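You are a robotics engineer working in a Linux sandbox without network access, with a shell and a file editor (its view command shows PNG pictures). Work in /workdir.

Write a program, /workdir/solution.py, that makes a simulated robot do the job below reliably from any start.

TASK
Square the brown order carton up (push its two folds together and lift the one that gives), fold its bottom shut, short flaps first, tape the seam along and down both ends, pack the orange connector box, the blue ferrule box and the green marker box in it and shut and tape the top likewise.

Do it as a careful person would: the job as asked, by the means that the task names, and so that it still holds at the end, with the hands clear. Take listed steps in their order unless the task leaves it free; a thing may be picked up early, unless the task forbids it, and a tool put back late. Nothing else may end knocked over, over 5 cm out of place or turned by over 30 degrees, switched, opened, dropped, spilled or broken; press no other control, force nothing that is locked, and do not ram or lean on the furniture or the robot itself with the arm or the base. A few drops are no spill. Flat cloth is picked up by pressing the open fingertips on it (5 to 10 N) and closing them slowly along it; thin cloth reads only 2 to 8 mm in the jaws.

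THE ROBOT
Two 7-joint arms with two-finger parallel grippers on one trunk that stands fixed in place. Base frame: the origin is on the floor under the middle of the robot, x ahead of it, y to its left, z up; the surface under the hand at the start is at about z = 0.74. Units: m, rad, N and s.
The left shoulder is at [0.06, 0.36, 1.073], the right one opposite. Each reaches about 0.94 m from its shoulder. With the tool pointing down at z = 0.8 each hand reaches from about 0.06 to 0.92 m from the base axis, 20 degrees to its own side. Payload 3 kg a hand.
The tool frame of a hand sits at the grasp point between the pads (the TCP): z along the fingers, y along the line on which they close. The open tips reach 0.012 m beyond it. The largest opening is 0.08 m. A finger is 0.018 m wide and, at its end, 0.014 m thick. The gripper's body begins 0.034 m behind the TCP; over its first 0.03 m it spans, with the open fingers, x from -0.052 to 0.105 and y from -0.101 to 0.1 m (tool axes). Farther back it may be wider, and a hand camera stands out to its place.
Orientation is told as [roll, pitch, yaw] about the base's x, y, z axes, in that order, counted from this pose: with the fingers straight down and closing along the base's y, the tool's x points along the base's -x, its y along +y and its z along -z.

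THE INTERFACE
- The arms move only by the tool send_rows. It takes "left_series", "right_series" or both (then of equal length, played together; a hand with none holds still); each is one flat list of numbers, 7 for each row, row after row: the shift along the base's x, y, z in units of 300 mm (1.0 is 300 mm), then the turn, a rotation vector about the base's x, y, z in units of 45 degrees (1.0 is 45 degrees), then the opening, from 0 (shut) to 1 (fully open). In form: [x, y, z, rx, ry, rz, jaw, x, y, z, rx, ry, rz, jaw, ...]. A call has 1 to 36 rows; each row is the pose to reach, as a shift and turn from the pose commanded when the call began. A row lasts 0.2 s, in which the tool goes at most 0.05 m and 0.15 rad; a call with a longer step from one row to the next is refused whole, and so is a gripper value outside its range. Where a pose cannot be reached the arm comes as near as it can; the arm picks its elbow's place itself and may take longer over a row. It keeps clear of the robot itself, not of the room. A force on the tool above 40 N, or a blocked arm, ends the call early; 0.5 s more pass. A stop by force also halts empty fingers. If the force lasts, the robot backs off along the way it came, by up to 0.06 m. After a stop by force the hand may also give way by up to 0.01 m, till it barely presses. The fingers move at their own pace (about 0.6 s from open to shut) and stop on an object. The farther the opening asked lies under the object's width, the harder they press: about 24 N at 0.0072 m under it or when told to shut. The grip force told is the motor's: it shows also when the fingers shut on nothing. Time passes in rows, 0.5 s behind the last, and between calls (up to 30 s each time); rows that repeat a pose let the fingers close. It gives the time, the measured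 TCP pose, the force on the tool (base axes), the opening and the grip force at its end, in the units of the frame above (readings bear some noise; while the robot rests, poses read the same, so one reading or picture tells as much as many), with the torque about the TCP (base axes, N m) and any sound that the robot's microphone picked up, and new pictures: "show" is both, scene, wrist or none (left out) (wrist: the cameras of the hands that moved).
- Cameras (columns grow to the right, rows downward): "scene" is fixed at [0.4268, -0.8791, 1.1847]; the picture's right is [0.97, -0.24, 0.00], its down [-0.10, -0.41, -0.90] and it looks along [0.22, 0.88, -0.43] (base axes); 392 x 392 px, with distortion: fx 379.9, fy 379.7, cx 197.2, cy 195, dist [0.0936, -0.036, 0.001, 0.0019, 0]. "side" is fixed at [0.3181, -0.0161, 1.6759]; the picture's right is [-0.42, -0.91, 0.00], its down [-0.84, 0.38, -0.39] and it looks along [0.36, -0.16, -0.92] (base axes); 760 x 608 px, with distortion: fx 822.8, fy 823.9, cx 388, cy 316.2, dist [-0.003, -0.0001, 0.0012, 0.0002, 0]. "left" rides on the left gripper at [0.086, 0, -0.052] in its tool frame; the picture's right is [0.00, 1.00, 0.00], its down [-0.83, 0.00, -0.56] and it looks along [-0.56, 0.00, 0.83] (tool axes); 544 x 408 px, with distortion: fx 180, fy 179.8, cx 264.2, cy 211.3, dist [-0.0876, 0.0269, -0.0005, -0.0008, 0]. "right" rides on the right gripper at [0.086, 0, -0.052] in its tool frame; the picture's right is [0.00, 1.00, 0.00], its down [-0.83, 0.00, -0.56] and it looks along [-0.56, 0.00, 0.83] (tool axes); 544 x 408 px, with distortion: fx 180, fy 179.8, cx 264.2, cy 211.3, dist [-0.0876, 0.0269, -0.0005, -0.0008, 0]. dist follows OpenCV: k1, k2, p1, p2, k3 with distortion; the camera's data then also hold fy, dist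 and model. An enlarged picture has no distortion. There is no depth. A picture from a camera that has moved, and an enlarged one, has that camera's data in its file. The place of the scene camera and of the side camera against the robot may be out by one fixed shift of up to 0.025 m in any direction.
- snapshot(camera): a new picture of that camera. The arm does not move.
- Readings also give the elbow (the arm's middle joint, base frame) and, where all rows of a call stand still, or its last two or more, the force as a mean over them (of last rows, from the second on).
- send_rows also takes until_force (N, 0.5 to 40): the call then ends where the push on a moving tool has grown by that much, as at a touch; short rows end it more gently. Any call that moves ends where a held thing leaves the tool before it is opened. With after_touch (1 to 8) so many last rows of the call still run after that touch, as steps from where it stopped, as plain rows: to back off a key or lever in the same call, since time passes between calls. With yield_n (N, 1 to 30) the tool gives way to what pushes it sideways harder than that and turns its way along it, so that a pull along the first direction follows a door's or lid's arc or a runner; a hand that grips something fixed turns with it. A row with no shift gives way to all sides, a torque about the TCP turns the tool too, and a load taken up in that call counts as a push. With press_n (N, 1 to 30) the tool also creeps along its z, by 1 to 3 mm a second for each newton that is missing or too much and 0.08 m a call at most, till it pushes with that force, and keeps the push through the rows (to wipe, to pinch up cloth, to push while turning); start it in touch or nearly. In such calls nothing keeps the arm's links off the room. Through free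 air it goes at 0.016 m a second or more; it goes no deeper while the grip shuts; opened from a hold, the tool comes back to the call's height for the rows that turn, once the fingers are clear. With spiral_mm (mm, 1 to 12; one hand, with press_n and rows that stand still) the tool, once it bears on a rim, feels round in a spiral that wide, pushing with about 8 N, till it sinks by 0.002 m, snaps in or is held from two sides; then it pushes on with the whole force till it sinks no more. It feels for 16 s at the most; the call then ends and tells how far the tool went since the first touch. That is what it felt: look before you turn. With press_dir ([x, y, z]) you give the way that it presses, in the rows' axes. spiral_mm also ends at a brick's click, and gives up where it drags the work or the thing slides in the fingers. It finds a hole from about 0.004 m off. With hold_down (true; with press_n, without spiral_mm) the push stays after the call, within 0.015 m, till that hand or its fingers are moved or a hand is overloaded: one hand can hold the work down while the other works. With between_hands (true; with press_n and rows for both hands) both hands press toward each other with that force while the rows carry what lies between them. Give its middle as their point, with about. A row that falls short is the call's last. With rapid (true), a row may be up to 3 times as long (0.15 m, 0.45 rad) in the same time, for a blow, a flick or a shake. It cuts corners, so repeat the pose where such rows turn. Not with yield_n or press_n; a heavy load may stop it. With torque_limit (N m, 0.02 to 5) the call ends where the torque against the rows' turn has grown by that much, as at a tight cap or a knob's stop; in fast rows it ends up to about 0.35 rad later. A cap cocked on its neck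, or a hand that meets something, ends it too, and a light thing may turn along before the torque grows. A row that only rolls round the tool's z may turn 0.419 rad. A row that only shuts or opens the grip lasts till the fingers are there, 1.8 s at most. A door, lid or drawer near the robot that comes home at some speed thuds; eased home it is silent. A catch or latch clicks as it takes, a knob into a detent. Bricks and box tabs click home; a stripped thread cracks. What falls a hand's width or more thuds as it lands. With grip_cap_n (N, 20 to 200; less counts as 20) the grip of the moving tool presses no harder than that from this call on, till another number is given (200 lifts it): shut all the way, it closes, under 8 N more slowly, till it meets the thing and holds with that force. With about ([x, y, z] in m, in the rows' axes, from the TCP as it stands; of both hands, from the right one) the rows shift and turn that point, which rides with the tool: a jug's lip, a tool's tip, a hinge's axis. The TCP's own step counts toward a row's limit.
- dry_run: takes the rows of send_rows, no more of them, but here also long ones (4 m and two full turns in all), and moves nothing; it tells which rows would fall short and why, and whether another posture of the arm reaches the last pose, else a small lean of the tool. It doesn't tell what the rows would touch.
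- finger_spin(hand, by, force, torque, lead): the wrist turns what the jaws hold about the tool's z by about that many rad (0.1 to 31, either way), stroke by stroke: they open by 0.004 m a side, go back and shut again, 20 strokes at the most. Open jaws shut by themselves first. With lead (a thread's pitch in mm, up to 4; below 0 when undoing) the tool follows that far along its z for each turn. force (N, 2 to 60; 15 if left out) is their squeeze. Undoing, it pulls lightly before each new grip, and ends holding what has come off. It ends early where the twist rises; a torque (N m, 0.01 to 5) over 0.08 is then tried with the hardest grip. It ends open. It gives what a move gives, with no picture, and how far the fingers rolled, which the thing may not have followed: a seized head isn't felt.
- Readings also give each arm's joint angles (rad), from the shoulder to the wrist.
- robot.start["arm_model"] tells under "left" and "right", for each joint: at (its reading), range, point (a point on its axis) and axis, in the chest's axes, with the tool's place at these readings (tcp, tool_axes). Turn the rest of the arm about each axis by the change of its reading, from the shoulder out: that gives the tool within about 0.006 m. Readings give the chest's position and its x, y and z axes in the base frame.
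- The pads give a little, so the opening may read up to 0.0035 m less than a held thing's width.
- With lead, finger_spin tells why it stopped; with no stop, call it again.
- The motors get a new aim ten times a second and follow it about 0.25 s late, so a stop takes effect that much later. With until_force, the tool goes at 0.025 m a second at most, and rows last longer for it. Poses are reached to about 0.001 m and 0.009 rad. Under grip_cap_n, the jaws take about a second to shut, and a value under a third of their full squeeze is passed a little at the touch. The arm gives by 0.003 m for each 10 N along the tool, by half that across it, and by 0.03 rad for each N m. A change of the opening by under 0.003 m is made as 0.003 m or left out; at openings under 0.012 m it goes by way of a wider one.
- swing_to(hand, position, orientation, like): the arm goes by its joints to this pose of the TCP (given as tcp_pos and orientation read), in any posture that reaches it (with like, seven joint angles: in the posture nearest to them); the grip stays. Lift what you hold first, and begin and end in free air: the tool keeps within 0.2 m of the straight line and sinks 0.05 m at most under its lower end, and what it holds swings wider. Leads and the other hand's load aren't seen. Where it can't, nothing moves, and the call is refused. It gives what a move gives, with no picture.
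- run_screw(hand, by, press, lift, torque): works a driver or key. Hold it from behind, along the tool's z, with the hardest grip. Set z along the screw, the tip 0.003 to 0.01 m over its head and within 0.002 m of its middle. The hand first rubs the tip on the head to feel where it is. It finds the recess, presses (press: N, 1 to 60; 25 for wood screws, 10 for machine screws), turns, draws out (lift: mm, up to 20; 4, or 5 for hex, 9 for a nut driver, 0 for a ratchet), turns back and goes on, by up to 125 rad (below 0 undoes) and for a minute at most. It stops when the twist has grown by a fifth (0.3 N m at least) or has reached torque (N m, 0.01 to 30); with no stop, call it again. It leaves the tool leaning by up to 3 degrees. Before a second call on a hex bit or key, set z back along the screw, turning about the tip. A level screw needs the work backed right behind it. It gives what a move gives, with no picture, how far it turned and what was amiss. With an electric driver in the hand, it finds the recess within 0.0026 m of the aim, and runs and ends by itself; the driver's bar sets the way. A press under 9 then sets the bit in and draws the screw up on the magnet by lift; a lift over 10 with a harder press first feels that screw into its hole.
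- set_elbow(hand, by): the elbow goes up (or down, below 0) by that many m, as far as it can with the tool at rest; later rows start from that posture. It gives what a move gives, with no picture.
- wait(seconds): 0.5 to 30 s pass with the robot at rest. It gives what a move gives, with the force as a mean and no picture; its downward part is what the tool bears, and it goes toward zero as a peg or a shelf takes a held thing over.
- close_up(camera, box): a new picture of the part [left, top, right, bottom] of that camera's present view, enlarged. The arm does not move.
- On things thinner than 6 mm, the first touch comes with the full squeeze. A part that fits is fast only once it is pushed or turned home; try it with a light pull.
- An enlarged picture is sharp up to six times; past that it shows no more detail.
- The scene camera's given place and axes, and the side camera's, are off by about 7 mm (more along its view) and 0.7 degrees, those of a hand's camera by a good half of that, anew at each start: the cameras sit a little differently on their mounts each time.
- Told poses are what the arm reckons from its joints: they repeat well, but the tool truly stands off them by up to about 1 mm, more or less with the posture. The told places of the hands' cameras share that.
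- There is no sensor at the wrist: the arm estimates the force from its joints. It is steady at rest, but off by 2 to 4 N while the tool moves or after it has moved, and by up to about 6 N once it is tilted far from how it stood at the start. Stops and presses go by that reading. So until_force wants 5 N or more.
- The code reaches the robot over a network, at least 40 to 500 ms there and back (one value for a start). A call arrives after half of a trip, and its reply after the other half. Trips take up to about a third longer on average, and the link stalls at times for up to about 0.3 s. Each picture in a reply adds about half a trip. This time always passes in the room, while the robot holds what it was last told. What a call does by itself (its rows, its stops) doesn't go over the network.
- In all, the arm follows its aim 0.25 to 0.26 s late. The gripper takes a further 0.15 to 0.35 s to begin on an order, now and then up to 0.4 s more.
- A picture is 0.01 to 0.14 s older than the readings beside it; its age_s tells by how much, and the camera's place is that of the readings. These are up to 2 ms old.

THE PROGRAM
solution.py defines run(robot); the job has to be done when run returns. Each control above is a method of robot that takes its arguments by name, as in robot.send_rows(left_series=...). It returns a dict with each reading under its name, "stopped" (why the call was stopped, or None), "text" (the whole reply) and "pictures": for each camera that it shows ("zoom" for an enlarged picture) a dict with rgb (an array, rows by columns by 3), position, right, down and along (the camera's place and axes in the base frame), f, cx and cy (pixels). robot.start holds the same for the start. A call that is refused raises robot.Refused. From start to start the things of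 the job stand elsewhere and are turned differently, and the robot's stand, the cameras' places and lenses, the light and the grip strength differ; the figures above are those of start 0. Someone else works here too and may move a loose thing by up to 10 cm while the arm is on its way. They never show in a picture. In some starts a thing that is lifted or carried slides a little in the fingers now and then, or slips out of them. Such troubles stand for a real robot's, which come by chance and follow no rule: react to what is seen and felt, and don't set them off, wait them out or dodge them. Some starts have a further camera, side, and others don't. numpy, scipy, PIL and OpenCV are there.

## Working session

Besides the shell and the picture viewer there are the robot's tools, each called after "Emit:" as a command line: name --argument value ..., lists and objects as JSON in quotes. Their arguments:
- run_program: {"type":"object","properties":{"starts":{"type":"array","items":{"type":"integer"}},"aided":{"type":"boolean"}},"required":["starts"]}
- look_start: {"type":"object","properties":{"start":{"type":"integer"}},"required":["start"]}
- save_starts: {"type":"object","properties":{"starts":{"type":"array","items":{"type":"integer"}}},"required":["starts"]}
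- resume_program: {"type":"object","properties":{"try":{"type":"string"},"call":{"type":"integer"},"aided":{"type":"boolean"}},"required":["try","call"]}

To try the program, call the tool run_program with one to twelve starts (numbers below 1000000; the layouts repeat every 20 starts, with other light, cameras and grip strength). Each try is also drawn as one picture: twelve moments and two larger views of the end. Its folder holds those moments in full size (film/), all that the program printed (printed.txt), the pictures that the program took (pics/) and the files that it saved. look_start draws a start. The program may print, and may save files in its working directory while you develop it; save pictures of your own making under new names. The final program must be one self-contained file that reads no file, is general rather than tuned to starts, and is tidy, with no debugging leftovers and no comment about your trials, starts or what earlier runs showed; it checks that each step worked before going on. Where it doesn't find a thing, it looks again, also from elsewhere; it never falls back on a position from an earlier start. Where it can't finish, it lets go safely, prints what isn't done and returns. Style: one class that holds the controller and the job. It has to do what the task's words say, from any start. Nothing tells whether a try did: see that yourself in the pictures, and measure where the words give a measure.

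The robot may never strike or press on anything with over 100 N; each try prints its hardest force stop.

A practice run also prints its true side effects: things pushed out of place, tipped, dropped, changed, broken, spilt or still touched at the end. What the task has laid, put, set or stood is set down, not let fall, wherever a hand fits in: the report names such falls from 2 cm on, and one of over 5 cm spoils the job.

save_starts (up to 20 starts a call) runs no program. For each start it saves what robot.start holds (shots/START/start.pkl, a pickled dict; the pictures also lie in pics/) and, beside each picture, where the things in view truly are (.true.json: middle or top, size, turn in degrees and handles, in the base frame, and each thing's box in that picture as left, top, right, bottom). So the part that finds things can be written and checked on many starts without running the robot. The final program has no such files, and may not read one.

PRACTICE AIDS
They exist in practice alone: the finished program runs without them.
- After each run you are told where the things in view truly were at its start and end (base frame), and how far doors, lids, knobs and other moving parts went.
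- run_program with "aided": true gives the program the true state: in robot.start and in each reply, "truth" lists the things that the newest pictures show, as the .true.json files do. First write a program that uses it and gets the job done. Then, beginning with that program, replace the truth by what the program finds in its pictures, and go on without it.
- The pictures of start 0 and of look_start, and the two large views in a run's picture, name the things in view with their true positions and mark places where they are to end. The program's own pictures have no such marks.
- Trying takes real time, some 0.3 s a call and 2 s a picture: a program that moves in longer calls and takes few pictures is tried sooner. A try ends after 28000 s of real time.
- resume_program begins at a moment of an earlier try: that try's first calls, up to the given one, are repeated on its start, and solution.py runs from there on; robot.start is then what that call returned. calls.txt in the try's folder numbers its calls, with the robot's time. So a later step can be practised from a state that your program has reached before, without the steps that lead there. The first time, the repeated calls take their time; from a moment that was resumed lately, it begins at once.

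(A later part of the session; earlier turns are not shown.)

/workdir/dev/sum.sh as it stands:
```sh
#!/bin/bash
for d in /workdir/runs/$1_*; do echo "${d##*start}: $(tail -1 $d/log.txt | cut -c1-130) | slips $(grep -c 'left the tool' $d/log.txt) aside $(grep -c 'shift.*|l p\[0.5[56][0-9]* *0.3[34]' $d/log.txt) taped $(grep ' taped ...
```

Emit:
run_program --starts '[135,136,137,140,141,142,150]'

```text
start 135: the program ran to its end; ended at 723 s after 317 calls; force stops 0; side effects: none; picture: runs/081_start135/film.png
truly, at the start (base frame, m): brown order carton middle [0.52, -0.05, 0.742], turned -90.0 degrees; orange connector box middle [0.411, 0.201, 0.76], turned 65.0 degrees; brown order carton inside top [0.475, -0.05, 0.823], turned -90.0 degrees; blue ferrule box middle [0.586, 0.218, 0.758], turned 89.0 degrees; green marker box middle [0.705, 0.113, 0.756], turned 21.0 degrees; brown order carton back top flap middle [0.611, -0.21, 0.751], turned to 0.0 degrees (shut 90.0, open 0.0); brown order carton back wall middle [0.52, -0.21, 0.751], turned to 178.0 degrees (shut 90.0, open 0.0); brown order carton left wall middle [0.52, -0.02, 0.748], turned to 2.0 degrees (shut 90.0, open 0.0); blue tape gun middle [0.524, -0.466, 0.769], turned 10.0 degrees; brown order carton left top flap middle [0.607, -0.02, 0.748], turned to 0.0 degrees (shut 90.0, open 0.0); brown order carton left bottom flap middle [0.433, -0.02, 0.748], turned to 0.0 degrees (shut 90.0, open 0.0); carton leaflet middle [0.899, -0.13, 0.873], turned -90.0 degrees; brown order carton back bottom flap middle [0.429, -0.21, 0.751], turned to 0.0 degrees (shut 90.0, open 0.0); brown order carton right bottom flap middle [0.433, -0.24, 0.745], turned to -0.0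 degrees (shut 90.0, open 0.0); brown order carton front top flap middle [0.611, -0.05, 0.742], turned to 0.0 degrees (shut 90.0, open 0.0); brown order carton front bottom flap middle [0.429, -0.05, 0.742], turned to 0.0 degrees (shut 90.0, open 0.0)
truly, at the end (base frame, m): brown order carton middle [0.483, 0.201, 0.792], turned 14.0 degrees; orange connector box middle [0.506, 0.115, 0.763], turned -75.0 degrees; brown order carton inside top [0.504, 0.121, 0.748], turned 14.0 degrees; blue ferrule box middle [0.574, 0.134, 0.765], turned -74.0 degrees; green marker box middle [0.434, 0.1, 0.763], turned -79.0 degrees; brown order carton left top flap middle [0.437, 0.106, 0.839], turned to 89.8 degrees (shut 90.0, open 0.0); brown order carton front top flap middle [0.493, 0.161, 0.843], turned to 90.1 degrees (shut 90.0, open 0.0); brown order carton back top flap middle [0.52, 0.083, 0.843], turned to 90.1 degrees (shut 90.0, open 0.0); brown order carton left wall middle [0.398, 0.094, 0.792], turned to 87.6 degrees (shut 90.0, open 0.0); brown order carton back wall middle [0.53, 0.044, 0.792], turned to 92.4 degrees (shut 90.0, open 0.0); brown order carton left bottom flap middle [0.437, 0.106, 0.745], turned to 89.7 degrees (shut 90.0, open 0.0); brown order carton front bottom flap middle [0.493, 0.161, 0.742], turned to 90.0 degrees (shut 90.0, open 0.0); brown order carton back bottom flap middle [0.52, 0.083, 0.742], turned to 90.0 degrees (shut 90.0, open 0.0); brown order carton right wall middle [0.615, 0.15, 0.792], turned to 87.6 degrees (shut 90.0, open 0.0)
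truly, parts that move: brown order carton back top flap turns from 90 (shut) to 0 (open) degrees: 0 at the start, -44.6 to 90.3 on the way, 90.1 at the end; brown order carton back wall turns from 90 (shut) to 0 (open) degrees: 178 at the start, 89.1 to 178 on the way, 92.4 at the end; brown order carton left wall turns from 90 (shut) to 0 (open) degrees: 2 at the start, 2 to 90.9 on the way, 87.6 at the end; brown order carton left top flap turns from 90 (shut) to 0 (open) degrees: 0 at the start, -43.8 to 102.8 on the way, 89.8 at the end; brown order carton left bottom flap turns from 90 (shut) to 0 (open) degrees: 0 at the start, 0 to 134.5 on the way, 89.7 at the end; brown order carton back bottom flap turns from 90 (shut) to 0 (open) degrees: 0 at the start, 0 to 90.3 on the way, 90 at the end; brown order carton right bottom flap turns from 90 (shut) to 0 (open) degrees: -0 at the start, -0 to 134.9 on the way, 89.8 at the end; brown order carton front top flap turns from 90 (shut) to 0 (open) degrees: 0 at the start, -44.6 to 90.3 on the way, 90.1 at the end

start 136: the program ran to its end; ended at 771 s after 296 calls; force stops 0; side effects: none; picture: runs/081_start136/film.png
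truly, at the start (base frame, m): brown order carton middle [0.484, -0.185, 0.742], turned -108.0 degrees; orange connector box middle [0.308, 0.077, 0.76], turned -113.0 degrees; brown order carton inside top [0.442, -0.172, 0.823], turned -108.0 degrees; blue ferrule box middle [0.615, 0.023, 0.758], turned 81.0 degrees; green marker box middle [0.472, 0.118, 0.756], turned 180.0 degrees; brown order carton left wall middle [0.494, -0.157, 0.748], turned to 2.0 degrees (shut 90.0, open 0.0); brown order carton back wall middle [0.436, -0.338, 0.751], turned to 178.0 degrees (shut 90.0, open 0.0); brown order carton front bottom flap middle [0.397, -0.158, 0.742], turned to 0.0 degrees (shut 90.0, open 0.0); brown order carton left bottom flap middle [0.41, -0.13, 0.748], turned to 0.0 degrees (shut 90.0, open 0.0); brown order carton back bottom flap middle [0.349, -0.31, 0.751], turned to 0.0 degrees (shut 90.0, open 0.0); brown order carton front top flap middle [0.572, -0.213, 0.742], turned to 0.0 degrees (shut 90.0, open 0.0); brown order carton left top flap middle [0.577, -0.183, 0.748], turned to 0.0 degrees (shut 90.0, open 0.0); brown order carton back top flap middle [0.523, -0.365, 0.751], turned to 0.0 degrees (shut 90.0, open 0.0); brown order carton right bottom flap middle [0.343, -0.34, 0.745], turned to -0.0 degrees (shut 90.0, open 0.0); carton leaflet middle [0.799, -0.28, 0.873], turned -90.0 degrees; blue tape gun middle [0.424, -0.616, 0.769], turned 10.0 degrees
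truly, at the end (base frame, m): brown order carton middle [0.484, 0.2, 0.792], turned 14.0 degrees; orange connector box middle [0.506, 0.114, 0.765], turned 105.0 degrees; brown order carton inside top [0.504, 0.121, 0.748], turned 14.0 degrees; blue ferrule box middle [0.569, 0.131, 0.765], turned -76.0 degrees; green marker box middle [0.438, 0.097, 0.763], turned -75.0 degrees; brown order carton left top flap middle [0.438, 0.106, 0.839], turned to 89.8 degrees (shut 90.0, open 0.0); brown order carton front top flap middle [0.494, 0.161, 0.843], turned to 90.1 degrees (shut 90.0, open 0.0); brown order carton back top flap middle [0.521, 0.083, 0.843], turned to 90.1 degrees (shut 90.0, open 0.0); brown order carton left wall middle [0.399, 0.094, 0.792], turned to 87.6 degrees (shut 90.0, open 0.0); brown order carton back wall middle [0.531, 0.043, 0.792], turned to 92.4 degrees (shut 90.0, open 0.0); brown order carton right top flap middle [0.577, 0.138, 0.839], turned to 89.8 degrees (shut 90.0, open 0.0); brown order carton left bottom flap middle [0.438, 0.106, 0.745], turned to 89.7 degrees (shut 90.0, open 0.0); brown order carton front bottom flap middle [0.494, 0.161, 0.742], turned to 90.0 degrees (shut 90.0, open 0.0); brown order carton back bottom flap middle [0.521, 0.083, 0.742], turned to 90.0 degrees (shut 90.0, open 0.0); brown order carton right wall middle [0.616, 0.149, 0.792], turned to 87.6 degrees (shut 90.0, open 0.0)
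truly, parts that move: brown order carton left wall turns from 90 (shut) to 0 (open) degrees: 2 at the start, 2 to 89.9 on the way, 87.6 at the end; brown order carton back wall turns from 90 (shut) to 0 (open) degrees: 178 at the start, 90.1 to 178 on the way, 92.4 at the end; brown order carton front bottom flap turns from 90 (shut) to 0 (open) degrees: 0 at the start, -0.6 to 90.3 on the way, 90 at the end; brown order carton left bottom flap turns from 90 (shut) to 0 (open) degrees: 0 at the start, 0 to 164 on the way, 89.7 at the end; brown order carton back bottom flap turns from 90 (shut) to 0 (open) degrees: 0 at the start, -0.6 to 90.3 on the way, 90 at the end; brown order carton front top flap turns from 90 (shut) to 0 (open) degrees: 0 at the start, -44.5 to 90.3 on the way, 90.1 at the end; brown order carton left top flap turns from 90 (shut) to 0 (open) degrees: 0 at the start, -42.9 to 103.4 on the way, 89.8 at the end; brown order carton back top flap turns from 90 (shut) to 0 (open) degrees: 0 at the start, -44 to 90.3 on the way, 90.1 at the end

start 137: the program ran to its end; ended at 811 s after 307 calls; force stops 0; side effects: none; picture: runs/081_start137/film.png
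truly, at the start (base frame, m): brown order carton middle [0.394, -0.118, 0.742], turned -100.0 degrees; orange connector box middle [0.446, 0.136, 0.76], turned -171.0 degrees; brown order carton inside top [0.351, -0.11, 0.823], turned -100.0 degrees; blue ferrule box middle [0.326, 0.223, 0.758], turned 141.0 degrees; green marker box middle [0.649, 0.158, 0.756], turned 18.0 degrees; carton leaflet middle [0.723, -0.205, 0.873], turned -90.0 degrees; brown order carton back top flap middle [0.456, -0.292, 0.751], turned to 0.0 degrees (shut 90.0, open 0.0); brown order carton front top flap middle [0.484, -0.134, 0.742], turned to 0.0 degrees (shut 90.0, open 0.0); brown order carton left top flap middle [0.486, -0.104, 0.748], turned to 0.0 degrees (shut 90.0, open 0.0); brown order carton right top flap middle [0.446, -0.321, 0.745], turned to -0.0 degrees (shut 90.0, open 0.0); brown order carton back wall middle [0.366, -0.275, 0.751], turned to 178.0 degrees (shut 90.0, open 0.0); brown order carton left wall middle [0.4, -0.088, 0.748], turned to 2.0 degrees (shut 90.0, open 0.0); brown order carton right wall middle [0.36, -0.305, 0.745], turned to 2.0 degrees (shut 90.0, open 0.0); blue tape gun middle [0.454, -0.494, 0.769], turned -1.0 degrees; brown order carton left bottom flap middle [0.314, -0.073, 0.748], turned to 0.0 degrees (shut 90.0, open 0.0); brown order carton back bottom flap middle [0.276, -0.259, 0.751], turned to 0.0 degrees (shut 90.0, open 0.0)
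truly, at the end (base frame, m): brown order carton middle [0.484, 0.201, 0.792], turned 14.0 degrees; orange connector box middle [0.507, 0.115, 0.765], turned -77.0 degrees; brown order carton inside top [0.504, 0.121, 0.748], turned 14.0 degrees; blue ferrule box middle [0.574, 0.132, 0.765], turned -76.0 degrees; green marker box middle [0.436, 0.099, 0.763], turned -77.0 degrees; brown order carton left top flap middle [0.437, 0.107, 0.839], turned to 89.8 degrees (shut 90.0, open 0.0); brown order carton front top flap middle [0.494, 0.161, 0.843], turned to 90.1 degrees (shut 90.0, open 0.0); brown order carton back top flap middle [0.52, 0.083, 0.843], turned to 90.1 degrees (shut 90.0, open 0.0); brown order carton left wall middle [0.398, 0.096, 0.792], turned to 87.6 degrees (shut 90.0, open 0.0); brown order carton back wall middle [0.53, 0.043, 0.792], turned to 92.4 degrees (shut 90.0, open 0.0); brown order carton right top flap middle [0.577, 0.138, 0.839], turned to 89.8 degrees (shut 90.0, open 0.0); brown order carton left bottom flap middle [0.437, 0.107, 0.745], turned to 89.7 degrees (shut 90.0, open 0.0); brown order carton front bottom flap middle [0.494, 0.161, 0.742], turned to 90.0 degrees (shut 90.0, open 0.0); brown order carton back bottom flap middle [0.52, 0.083, 0.742], turned to 90.0 degrees (shut 90.0, open 0.0); brown order carton right wall middle [0.616, 0.149, 0.792], turned to 87.6 degrees (shut 90.0, open 0.0)
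truly, parts that move: brown order carton back top flap turns from 90 (shut) to 0 (open) degrees: 0 at the start, -44.5 to 90.3 on the way, 90.1 at the end; brown order carton front top flap turns from 90 (shut) to 0 (open) degrees: 0 at the start, -44.1 to 90.3 on the way, 90.1 at the end; brown order carton left top flap turns from 90 (shut) to 0 (open) degrees: 0 at the start, -42.9 to 104.3 on the way, 89.8 at the end; brown order carton right top flap turns from 90 (shut) to 0 (open) degrees: -0 at the start, -42.6 to 102.7 on the way, 89.8 at the end; brown order carton back wall turns from 90 (shut) to 0 (open) degrees: 178 at the start, 90 to 178 on the way, 92.4 at the end; brown order carton left wall turns from 90 (shut) to 0 (open) degrees: 2 at the start, 2 to 90 on the way, 87.6 at the end; brown order carton right wall turns from 90 (shut) to 0 (open) degrees: 2 at the start, 2 to 90 on the way, 87.6 at the end; brown order carton left bottom flap turns from 90 (shut) to 0 (open) degrees: 0 at the start, 0 to 168.8 on the way, 89.7 at the end

start 140: the program ran to its end; ended at 735 s after 295 calls; force stops 0; side effects: none; picture: runs/081_start140/film.png
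truly, at the start (base frame, m): brown order carton middle [0.609, -0.174, 0.742], turned -64.0 degrees; orange connector box middle [0.516, 0.024, 0.76], turned -54.0 degrees; brown order carton inside top [0.569, -0.194, 0.823], turned -64.0 degrees; blue ferrule box middle [0.559, 0.158, 0.758], turned -9.0 degrees; green marker box middle [0.681, 0.165, 0.756], turned 85.0 degrees; brown order carton back bottom flap middle [0.598, -0.358, 0.751], turned to 0.0 degrees (shut 90.0, open 0.0); brown order carton right bottom flap middle [0.615, -0.384, 0.745], turned to -0.0 degrees (shut 90.0, open 0.0); brown order carton back wall middle [0.68, -0.318, 0.751], turned to 178.0 degrees (shut 90.0, open 0.0); brown order carton right wall middle [0.693, -0.345, 0.745], turned to 2.0 degrees (shut 90.0, open 0.0); brown order carton front bottom flap middle [0.527, -0.215, 0.742], turned to 0.0 degrees (shut 90.0, open 0.0); brown order carton back top flap middle [0.762, -0.277, 0.751], turned to 0.0 degrees (shut 90.0, open 0.0); brown order carton left bottom flap middle [0.517, -0.186, 0.748], turned to 0.0 degrees (shut 90.0, open 0.0); brown order carton right top flap middle [0.771, -0.306, 0.745], turned to -0.0 degrees (shut 90.0, open 0.0); brown order carton left wall middle [0.595, -0.147, 0.748], turned to 2.0 degrees (shut 90.0, open 0.0); blue tape gun middle [0.522, -0.615, 0.769], turned 23.0 degrees; brown order carton front top flap middle [0.691, -0.134, 0.742], turned to 0.0 degrees (shut 90.0, open 0.0)
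truly, at the end (base frame, m): brown order carton middle [0.482, 0.2, 0.792], turned 13.0 degrees; orange connector box middle [0.504, 0.114, 0.763], turned 104.0 degrees; brown order carton inside top [0.501, 0.121, 0.748], turned 13.0 degrees; blue ferrule box middle [0.572, 0.133, 0.765], turned 103.0 degrees; green marker box middle [0.43, 0.097, 0.763], turned -77.0 degrees; brown order carton left top flap middle [0.435, 0.106, 0.839], turned to 89.8 degrees (shut 90.0, open 0.0); brown order carton front top flap middle [0.492, 0.16, 0.843], turned to 90.1 degrees (shut 90.0, open 0.0); brown order carton back top flap middle [0.517, 0.082, 0.843], turned to 90.1 degrees (shut 90.0, open 0.0); brown order carton left wall middle [0.396, 0.095, 0.792], turned to 87.6 degrees (shut 90.0, open 0.0); brown order carton back wall middle [0.527, 0.042, 0.792], turned to 92.4 degrees (shut 90.0, open 0.0); brown order carton left bottom flap middle [0.435, 0.106, 0.745], turned to 89.7 degrees (shut 90.0, open 0.0); brown order carton front bottom flap middle [0.492, 0.16, 0.742], turned to 90.0 degrees (shut 90.0, open 0.0); brown order carton back bottom flap middle [0.517, 0.082, 0.742], turned to 90.0 degrees (shut 90.0, open 0.0)
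truly, parts that move: brown order carton back bottom flap turns from 90 (shut) to 0 (open) degrees: 0 at the start, -0.3 to 90.3 on the way, 90 at the end; brown order carton right bottom flap turns from 90 (shut) to 0 (open) degrees: -0 at the start, -0 to 164.6 on the way, 89.8 at the end; brown order carton back wall turns from 90 (shut) to 0 (open) degrees: 178 at the start, 90.4 to 178 on the way, 92.4 at the end; brown order carton right wall turns from 90 (shut) to 0 (open) degrees: 2 at the start, 2 to 89.6 on the way, 87.6 at the end; brown order carton front bottom flap turns from 90 (shut) to 0 (open) degrees: 0 at the start, -0.3 to 90.3 on the way, 90 at the end; brown order carton back top flap turns from 90 (shut) to 0 (open) degrees: 0 at the start, -44.8 to 90.3 on the way, 90.1 at the end; brown order carton left bottom flap turns from 90 (shut) to 0 (open) degrees: 0 at the start, 0 to 166.4 on the way, 89.7 at the end; brown order carton right top flap turns from 90 (shut) to 0 (open) degrees: -0 at the start, -42.7 to 103.8 on the way, 89.8 at the end

start 141: the program ran to its end; ended at 752 s after 315 calls; force stops 0; side effects: none; picture: runs/081_start141/film.png
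truly, at the start (base frame, m): brown order carton middle [0.449, -0.208, 0.742], turned -78.0 degrees; orange connector box middle [0.398, -0.019, 0.76], turned -126.0 degrees; brown order carton inside top [0.406, -0.218, 0.823], turned -78.0 degrees; blue ferrule box middle [0.451, 0.182, 0.758], turned -149.0 degrees; green marker box middle [0.678, 0.03, 0.756], turned 113.0 degrees; brown order carton back top flap middle [0.573, -0.344, 0.751], turned to 0.0 degrees (shut 90.0, open 0.0); brown order carton back wall middle [0.484, -0.364, 0.751], turned to 178.0 degrees (shut 90.0, open 0.0); brown order carton right wall middle [0.491, -0.394, 0.745], turned to 2.0 degrees (shut 90.0, open 0.0); brown order carton back bottom flap middle [0.395, -0.384, 0.751], turned to 0.0 degrees (shut 90.0, open 0.0); brown order carton right bottom flap middle [0.405, -0.412, 0.745], turned to -0.0 degrees (shut 90.0, open 0.0); carton leaflet middle [0.806, -0.382, 0.873], turned -87.0 degrees; blue tape gun middle [0.521, -0.609, 0.769], turned 32.0 degrees; brown order carton front top flap middle [0.539, -0.188, 0.742], turned to 0.0 degrees (shut 90.0, open 0.0); brown order carton left top flap middle [0.528, -0.16, 0.748], turned to 0.0 degrees (shut 90.0, open 0.0); brown order carton left wall middle [0.443, -0.178, 0.748], turned to 2.0 degrees (shut 90.0, open 0.0); brown order carton front bottom flap middle [0.36, -0.228, 0.742], turned to 0.0 degrees (shut 90.0, open 0.0)
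truly, at the end (base frame, m): brown order carton middle [0.479, 0.199, 0.792], turned 13.0 degrees; orange connector box middle [0.502, 0.116, 0.763], turned 103.0 degrees; brown order carton inside top [0.498, 0.12, 0.748], turned 13.0 degrees; blue ferrule box middle [0.571, 0.133, 0.765], turned 104.0 degrees; green marker box middle [0.427, 0.099, 0.763], turned -77.0 degrees; brown order carton left top flap middle [0.432, 0.105, 0.839], turned to 89.8 degrees (shut 90.0, open 0.0); brown order carton front top flap middle [0.489, 0.159, 0.843], turned to 90.1 degrees (shut 90.0, open 0.0); brown order carton back top flap middle [0.514, 0.081, 0.843], turned to 90.1 degrees (shut 90.0, open 0.0); brown order carton left wall middle [0.393, 0.094, 0.792], turned to 87.6 degrees (shut 90.0, open 0.0); brown order carton back wall middle [0.524, 0.042, 0.792], turned to 92.4 degrees (shut 90.0, open 0.0); brown order carton left bottom flap middle [0.432, 0.105, 0.745], turned to 89.7 degrees (shut 90.0, open 0.0); brown order carton front bottom flap middle [0.489, 0.159, 0.742], turned to 90.0 degrees (shut 90.0, open 0.0); brown order carton back bottom flap middle [0.514, 0.081, 0.742], turned to 90.0 degrees (shut 90.0, open 0.0)
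truly, parts that move: brown order carton back top flap turns from 90 (shut) to 0 (open) degrees: 0 at the start, -44.1 to 90.3 on the way, 90.1 at the end; brown order carton back wall turns from 90 (shut) to 0 (open) degrees: 178 at the start, 90.1 to 178 on the way, 92.4 at the end; brown order carton right wall turns from 90 (shut) to 0 (open) degrees: 2 at the start, 2 to 89.9 on the way, 87.6 at the end; brown order carton back bottom flap turns from 90 (shut) to 0 (open) degrees: 0 at the start, -0.5 to 90.3 on the way, 90 at the end; brown order carton right bottom flap turns from 90 (shut) to 0 (open) degrees: -0 at the start, -0 to 163.2 on the way, 89.8 at the end; brown order carton front top flap turns from 90 (shut) to 0 (open) degrees: 0 at the start, -44.2 to 90.3 on the way, 90.1 at the end; brown order carton left top flap turns from 90 (shut) to 0 (open) degrees: 0 at the start, -42.7 to 103.2 on the way, 89.8 at the end; brown order carton left wall turns from 90 (shut) to 0 (open) degrees: 2 at the start, 2 to 89.9 on the way, 87.6 at the end

start 142: the program ran to its end; ended at 803 s after 308 calls; force stops 0; side effects: none; picture: runs/081_start142/film.png
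truly, at the start (base frame, m): brown order carton middle [0.401, -0.098, 0.742], turned -76.0 degrees; orange connector box middle [0.33, 0.131, 0.76], turned 107.0 degrees; brown order carton inside top [0.358, -0.108, 0.823], turned -76.0 degrees; blue ferrule box middle [0.473, 0.15, 0.758], turned -56.0 degrees; green marker box middle [0.671, 0.145, 0.756], turned -22.0 degrees; brown order carton back top flap middle [0.528, -0.231, 0.751], turned to 0.0 degrees (shut 90.0, open 0.0); carton leaflet middle [0.756, -0.129, 0.873], turned -90.0 degrees; brown order carton right top flap middle [0.531, -0.262, 0.745], turned to -0.0 degrees (shut 90.0, open 0.0); brown order carton back wall middle [0.439, -0.253, 0.751], turned to 178.0 degrees (shut 90.0, open 0.0); brown order carton right wall middle [0.447, -0.283, 0.745], turned to 2.0 degrees (shut 90.0, open 0.0); brown order carton front top flap middle [0.49, -0.076, 0.742], turned to 0.0 degrees (shut 90.0, open 0.0); blue tape gun middle [0.545, -0.531, 0.769], turned 33.0 degrees; brown order carton left top flap middle [0.479, -0.048, 0.748], turned to 0.0 degrees (shut 90.0, open 0.0); brown order carton right bottom flap middle [0.362, -0.303, 0.745], turned to -0.0 degrees (shut 90.0, open 0.0); brown order carton back bottom flap middle [0.351, -0.275, 0.751], turned to 0.0 degrees (shut 90.0, open 0.0); brown order carton left wall middle [0.394, -0.069, 0.748], turned to 2.0 degrees (shut 90.0, open 0.0)
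truly, at the end (base frame, m): brown order carton middle [0.479, 0.199, 0.792], turned 14.0 degrees; orange connector box middle [0.502, 0.118, 0.763], turned -77.0 degrees; brown order carton inside top [0.499, 0.12, 0.748], turned 14.0 degrees; blue ferrule box middle [0.57, 0.136, 0.765], turned 104.0 degrees; green marker box middle [0.428, 0.103, 0.763], turned 103.0 degrees; brown order carton left top flap middle [0.432, 0.105, 0.839], turned to 89.8 degrees (shut 90.0, open 0.0); brown order carton front top flap middle [0.489, 0.159, 0.843], turned to 90.0 degrees (shut 90.0, open 0.0); brown order carton back top flap middle [0.515, 0.081, 0.843], turned to 90.0 degrees (shut 90.0, open 0.0); brown order carton left wall middle [0.393, 0.093, 0.792], turned to 87.6 degrees (shut 90.0, open 0.0); brown order carton back wall middle [0.525, 0.042, 0.792], turned to 92.4 degrees (shut 90.0, open 0.0); brown order carton left bottom flap middle [0.432, 0.105, 0.745], turned to 89.7 degrees (shut 90.0, open 0.0); brown order carton front bottom flap middle [0.489, 0.159, 0.742], turned to 90.0 degrees (shut 90.0, open 0.0); brown order carton back bottom flap middle [0.515, 0.081, 0.742], turned to 90.0 degrees (shut 90.0, open 0.0); carton leaflet middle [0.757, -0.129, 0.873], turned -91.0 degrees
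truly, parts that move: brown order carton back top flap turns from 90 (shut) to 0 (open) degrees: 0 at the start, -44.5 to 90.3 on the way, 90 at the end; brown order carton right top flap turns from 90 (shut) to 0 (open) degrees: -0 at the start, -42.8 to 103.7 on the way, 89.8 at the end; brown order carton back wall turns from 90 (shut) to 0 (open) degrees: 178 at the start, 89.7 to 178 on the way, 92.4 at the end; brown order carton right wall turns from 90 (shut) to 0 (open) degrees: 2 at the start, 2 to 90.3 on the way, 87.6 at the end; brown order carton front top flap turns from 90 (shut) to 0 (open) degrees: 0 at the start, -44.3 to 90.3 on the way, 90 at the end; brown order carton left top flap turns from 90 (shut) to 0 (open) degrees: 0 at the start, -43.8 to 102.5 on the way, 89.8 at the end; brown order carton right bottom flap turns from 90 (shut) to 0 (open) degrees: -0 at the start, -0 to 164.3 on the way, 89.8 at the end; brown order carton back bottom flap turns from 90 (shut) to 0 (open) degrees: 0 at the start, -0.3 to 90.3 on the way, 90 at the end

start 150: the program ran to its end; ended at 857 s after 358 calls; force stops 0; side effects: none; picture: runs/081_start150/film.png
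truly, at the start (base frame, m): brown order carton middle [0.425, -0.161, 0.742], turned 8.0 degrees; orange connector box middle [0.448, 0.199, 0.76], turned 109.0 degrees; brown order carton inside top [0.431, -0.205, 0.823], turned 8.0 degrees; blue ferrule box middle [0.418, 0.071, 0.758], turned -64.0 degrees; green marker box middle [0.62, 0.143, 0.756], turned -21.0 degrees; brown order carton back bottom flap middle [0.596, -0.23, 0.751], turned to 0.0 degrees (shut 90.0, open 0.0); brown order carton front bottom flap middle [0.437, -0.251, 0.742], turned to 0.0 degrees (shut 90.0, open 0.0); brown order carton left bottom flap middle [0.407, -0.252, 0.748], turned to 0.0 degrees (shut 90.0, open 0.0); brown order carton right bottom flap middle [0.625, -0.222, 0.745], turned to -0.0 degrees (shut 90.0, open 0.0); brown order carton back wall middle [0.583, -0.139, 0.751], turned to 178.0 degrees (shut 90.0, open 0.0); brown order carton left wall middle [0.395, -0.165, 0.748], turned to 2.0 degrees (shut 90.0, open 0.0); blue tape gun middle [0.417, -0.598, 0.769], turned 2.0 degrees; brown order carton back top flap middle [0.571, -0.049, 0.751], turned to 0.0 degrees (shut 90.0, open 0.0); brown order carton right top flap middle [0.601, -0.048, 0.745], turned to -0.0 degrees (shut 90.0, open 0.0); brown order carton front top flap middle [0.412, -0.07, 0.742], turned to 0.0 degrees (shut 90.0, open 0.0); brown order carton left top flap middle [0.383, -0.078, 0.748], turned to 0.0 degrees (shut 90.0, open 0.0)
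truly, at the end (base frame, m): brown order carton middle [0.477, 0.198, 0.792], turned 15.0 degrees; orange connector box middle [0.503, 0.116, 0.763], turned -74.0 degrees; brown order carton inside top [0.499, 0.119, 0.748], turned 15.0 degrees; blue ferrule box middle [0.571, 0.139, 0.765], turned 107.0 degrees; green marker box middle [0.423, 0.096, 0.771], turned 106.0 degrees; brown order carton left top flap middle [0.433, 0.103, 0.839], turned to 89.8 degrees (shut 90.0, open 0.0); brown order carton front top flap middle [0.488, 0.159, 0.843], turned to 90.1 degrees (shut 90.0, open 0.0); brown order carton back top flap middle [0.516, 0.081, 0.843], turned to 90.1 degrees (shut 90.0, open 0.0); brown order carton left wall middle [0.394, 0.091, 0.792], turned to 87.6 degrees (shut 90.0, open 0.0); brown order carton back wall middle [0.526, 0.042, 0.792], turned to 92.4 degrees (shut 90.0, open 0.0); brown order carton left bottom flap middle [0.433, 0.103, 0.745], turned to 89.7 degrees (shut 90.0, open 0.0); brown order carton front bottom flap middle [0.488, 0.159, 0.742], turned to 90.0 degrees (shut 90.0, open 0.0); brown order carton back bottom flap middle [0.516, 0.081, 0.742], turned to 90.0 degrees (shut 90.0, open 0.0)
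truly, parts that move: brown order carton back bottom flap turns from 90 (shut) to 0 (open) degrees: 0 at the start, -0.2 to 90.3 on the way, 90 at the end; brown order carton front bottom flap turns from 90 (shut) to 0 (open) degrees: 0 at the start, -0.2 to 90.3 on the way, 90 at the end; brown order carton left bottom flap turns from 90 (shut) to 0 (open) degrees: 0 at the start, 0 to 162.2 on the way, 89.7 at the end; brown order carton right bottom flap turns from 90 (shut) to 0 (open) degrees: -0 at the start, -0.1 to 168.4 on the way, 89.8 at the end; brown order carton back wall turns from 90 (shut) to 0 (open) degrees: 178 at the start, 90.2 to 178 on the way, 92.4 at the end; brown order carton left wall turns from 90 (shut) to 0 (open) degrees: 2 at the start, 2 to 89.8 on the way, 87.6 at the end; brown order carton back top flap turns from 90 (shut) to 0 (open) degrees: 0 at the start, -44.4 to 90.3 on the way, 90.1 at the end; brown order carton right top flap turns from 90 (shut) to 0 (open) degrees: -0 at the start, -92.4 to 103.5 on the way, 89.8 at the end
```

```bash
cd /workdir; dev/sum.sh 081; grep -c FAKE runs/081_*/log.txt; python dev/strips.py 081
```

```text
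135: The carton is packed and taped. | slips 1 aside 0 taped TTTT
136: The carton is packed and taped. | slips 0 aside 0 taped TTTT
137: The carton is packed and taped. | slips 0 aside 0 taped TTTT
140: The carton is packed and taped. | slips 0 aside 0 taped TTTT
141: The carton is packed and taped. | slips 1 aside 0 taped TTTT
142: The carton is packed and taped. | slips 0 aside 0 taped TTTT
150: The carton is packed and taped. | slips 3 aside 0 taped TFTTT
runs/081_start135/log.txt:9
runs/081_start136/log.txt:3
runs/081_start137/log.txt:4
runs/081_start140/log.txt:1
runs/081_start141/log.txt:5
runs/081_start142/log.txt:7
runs/081_start150/log.txt:1
081:135 #104  bot T sk -3 g37 tip-0.7 wall 14.3 mv   5   2   0.1 sk -3 -      rrr    s     
081:135 #151  bot T sk -3 g37 tip-0.7 wall 15.1 mv   6   1   0.1 sk -3 -      rrr    s     
081:135 #249  top T sk  2 g37 tip-0.8 wall 12.8 mv   5   1  -0.6 sk  2 -      rrrsr  srs   
081:135 #299  top T sk  2 g37 tip-0.6 wall 11.3 mv   5   1  -0.6 sk  2 -      rrr    srsrs 
081:136 #84   bot T sk -3 g25 tip-0.8 wall 35.2 mv   6   1   0.5 sk -3 -      rrr    s     
081:136 #130  bot T sk -3 g25 tip-0.9 wall 33.9 mv   6   2   0.5 sk -3 -      rr     s     
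081:136 #231  top T sk  2 g25 tip 3.0 wall 32.7 mv   4   2  -0.4 sk  2 -      rrrsr  -     
081:136 #278  top T sk  2 g25 tip-0.5 wall 31.8 mv   4   2  -0.0 sk  2 -      rrrsr  s     
081:137 #83   bot T sk -3 g43 tip-0.5 wall 12.7 mv   8   1  -0.2 sk -3 -      rrr    s     
081:137 #126  bot T sk -3 g43 tip 4.5 wall  0.0 mv   7   1   0.0 sk -3 -      -      -     
081:137 #227  top T sk  2 g43 tip-0.3 wall  9.9 mv   7   1  -0.8 sk  2 -      rrr    s     
081:137 #272  top T sk  2 g43 tip-0.6 wall  1.1 mv   6   1  -0.7 sk  2 -      -      -     
081:140 #90   bot T sk -3 g26 tip-0.6 wall 13.2 mv   3   0   0.2 sk -2 -      rr     s     
081:140 #134  bot T sk -3 g26 tip-0.5 wall 11.9 mv   3  -0   0.2 sk -3 -      rr     s     
081:140 #231  top T sk  2 g26 tip-0.7 wall  9.7 mv   3   1  -0.7 sk  2 -      rr     srs   
081:140 #277  top T sk  3 g26 tip-0.4 wall  9.3 mv   3   1  -0.3 sk  2 -      rrsr   s     
081:141 #98   bot T sk -3 g24 tip 1.6 wall 40.2 mv   4   1  -1.0 sk -3 -      rr     -     
081:141 #144  bot T sk -2 g24 tip 1.9 wall 36.6 mv   5   1   0.2 sk -4 -      rrr    s     
081:141 #245  top T sk  2 g24 tip 1.2 wall 35.3 mv   1   1  -0.8 sk  1 -      rrrsrr -     
081:141 #295  top T sk  2 g24 tip 1.6 wall 31.7 mv   2   0  -0.4 sk  1 -      rrrsr  s     
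081:142 #86   bot T sk -4 g33 tip 0.0 wall 16.1 mv   4  -2  -0.1 sk -4 -      rr     s     
081:142 #132  bot T sk -3 g33 tip 0.2 wall 13.1 mv   4  -1   0.3 sk -4 -      rr     s     
081:142 #241  top T sk  2 g33 tip-0.3 wall  0.0 mv   2   0  -0.6 sk  1 -      -      -     
081:142 #290  top T sk  2 g33 tip-0.2 wall 10.3 mv   3   0  -0.2 sk  1 -      rrsr   srs   
081:150 #98   bot T sk -2 g25 tip-0.3 wall 48.4 mv   5  -1   0.4 sk -2 -      rr     -     
081:150 #180  bot T sk -2 g25 tip-0.3 wall 40.6 mv   5   1   0.5 sk -2 -      rr     -     
081:150 #290  top T sk  2 g25 tip-0.6 wall 41.3 mv   1   0  -0.6 sk  2 -      rrsrr  -     
081:150 #337  top T sk  2 g25 tip-0.3 wall 38.6 mv   1   0   0.4 sk  2 -      rrsrr  -     
```

```bash
cd /workdir; cat mkf.sh mkt.sh dev/fake.py; wc -l src/*.py
```

```text
#!/bin/bash
cd /workdir; cat src/head.py src/see.py src/ctrl.py src/look.py src/job.py > solution.py; python3 -m py_compile solution.py
#!/bin/bash
cd /workdir; ./mk.sh src/head.py src/see.py src/ctrl.py src/look.py src/job.py src/truth.py "$@"

_init = Dev.__init__
def _fake(s, robot):
    _init(s, robot); rb = robot.rb; rng = np.random.default_rng(int(abs(robot.start['left_tcp_pos'][0]) * 1e4))
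    class P:
        Refused = rb.Refused
        def __getattr__(p, n): return getattr(rb, n)
        def send_rows(p, **kw):
            plain = all(k.endswith('_series') for k in kw); n = len(next(iter(kw.values()))) // 7
            if not plain or n < 3 or rng.random() > 0.03: return rb.send_rows(**kw)
            k = int(rng.integers(2, n + 1)); r = dict(rb.send_rows(**{h: v[:7 * (k - 1)] for h, v in kw.items()}))
            if not r['stopped']: r['stopped'] = 'stopped in row %d (%s hand): FAKE' % (k, next(iter(kw))[:-7])
            return r
    robot.rb = P()
Dev.__init__ = _fake
  133 src/ctrl.py
  127 src/head.py
  560 src/job.py
  127 src/look.py
  226 src/see.py
  121 src/truth.py
 1294 total
```

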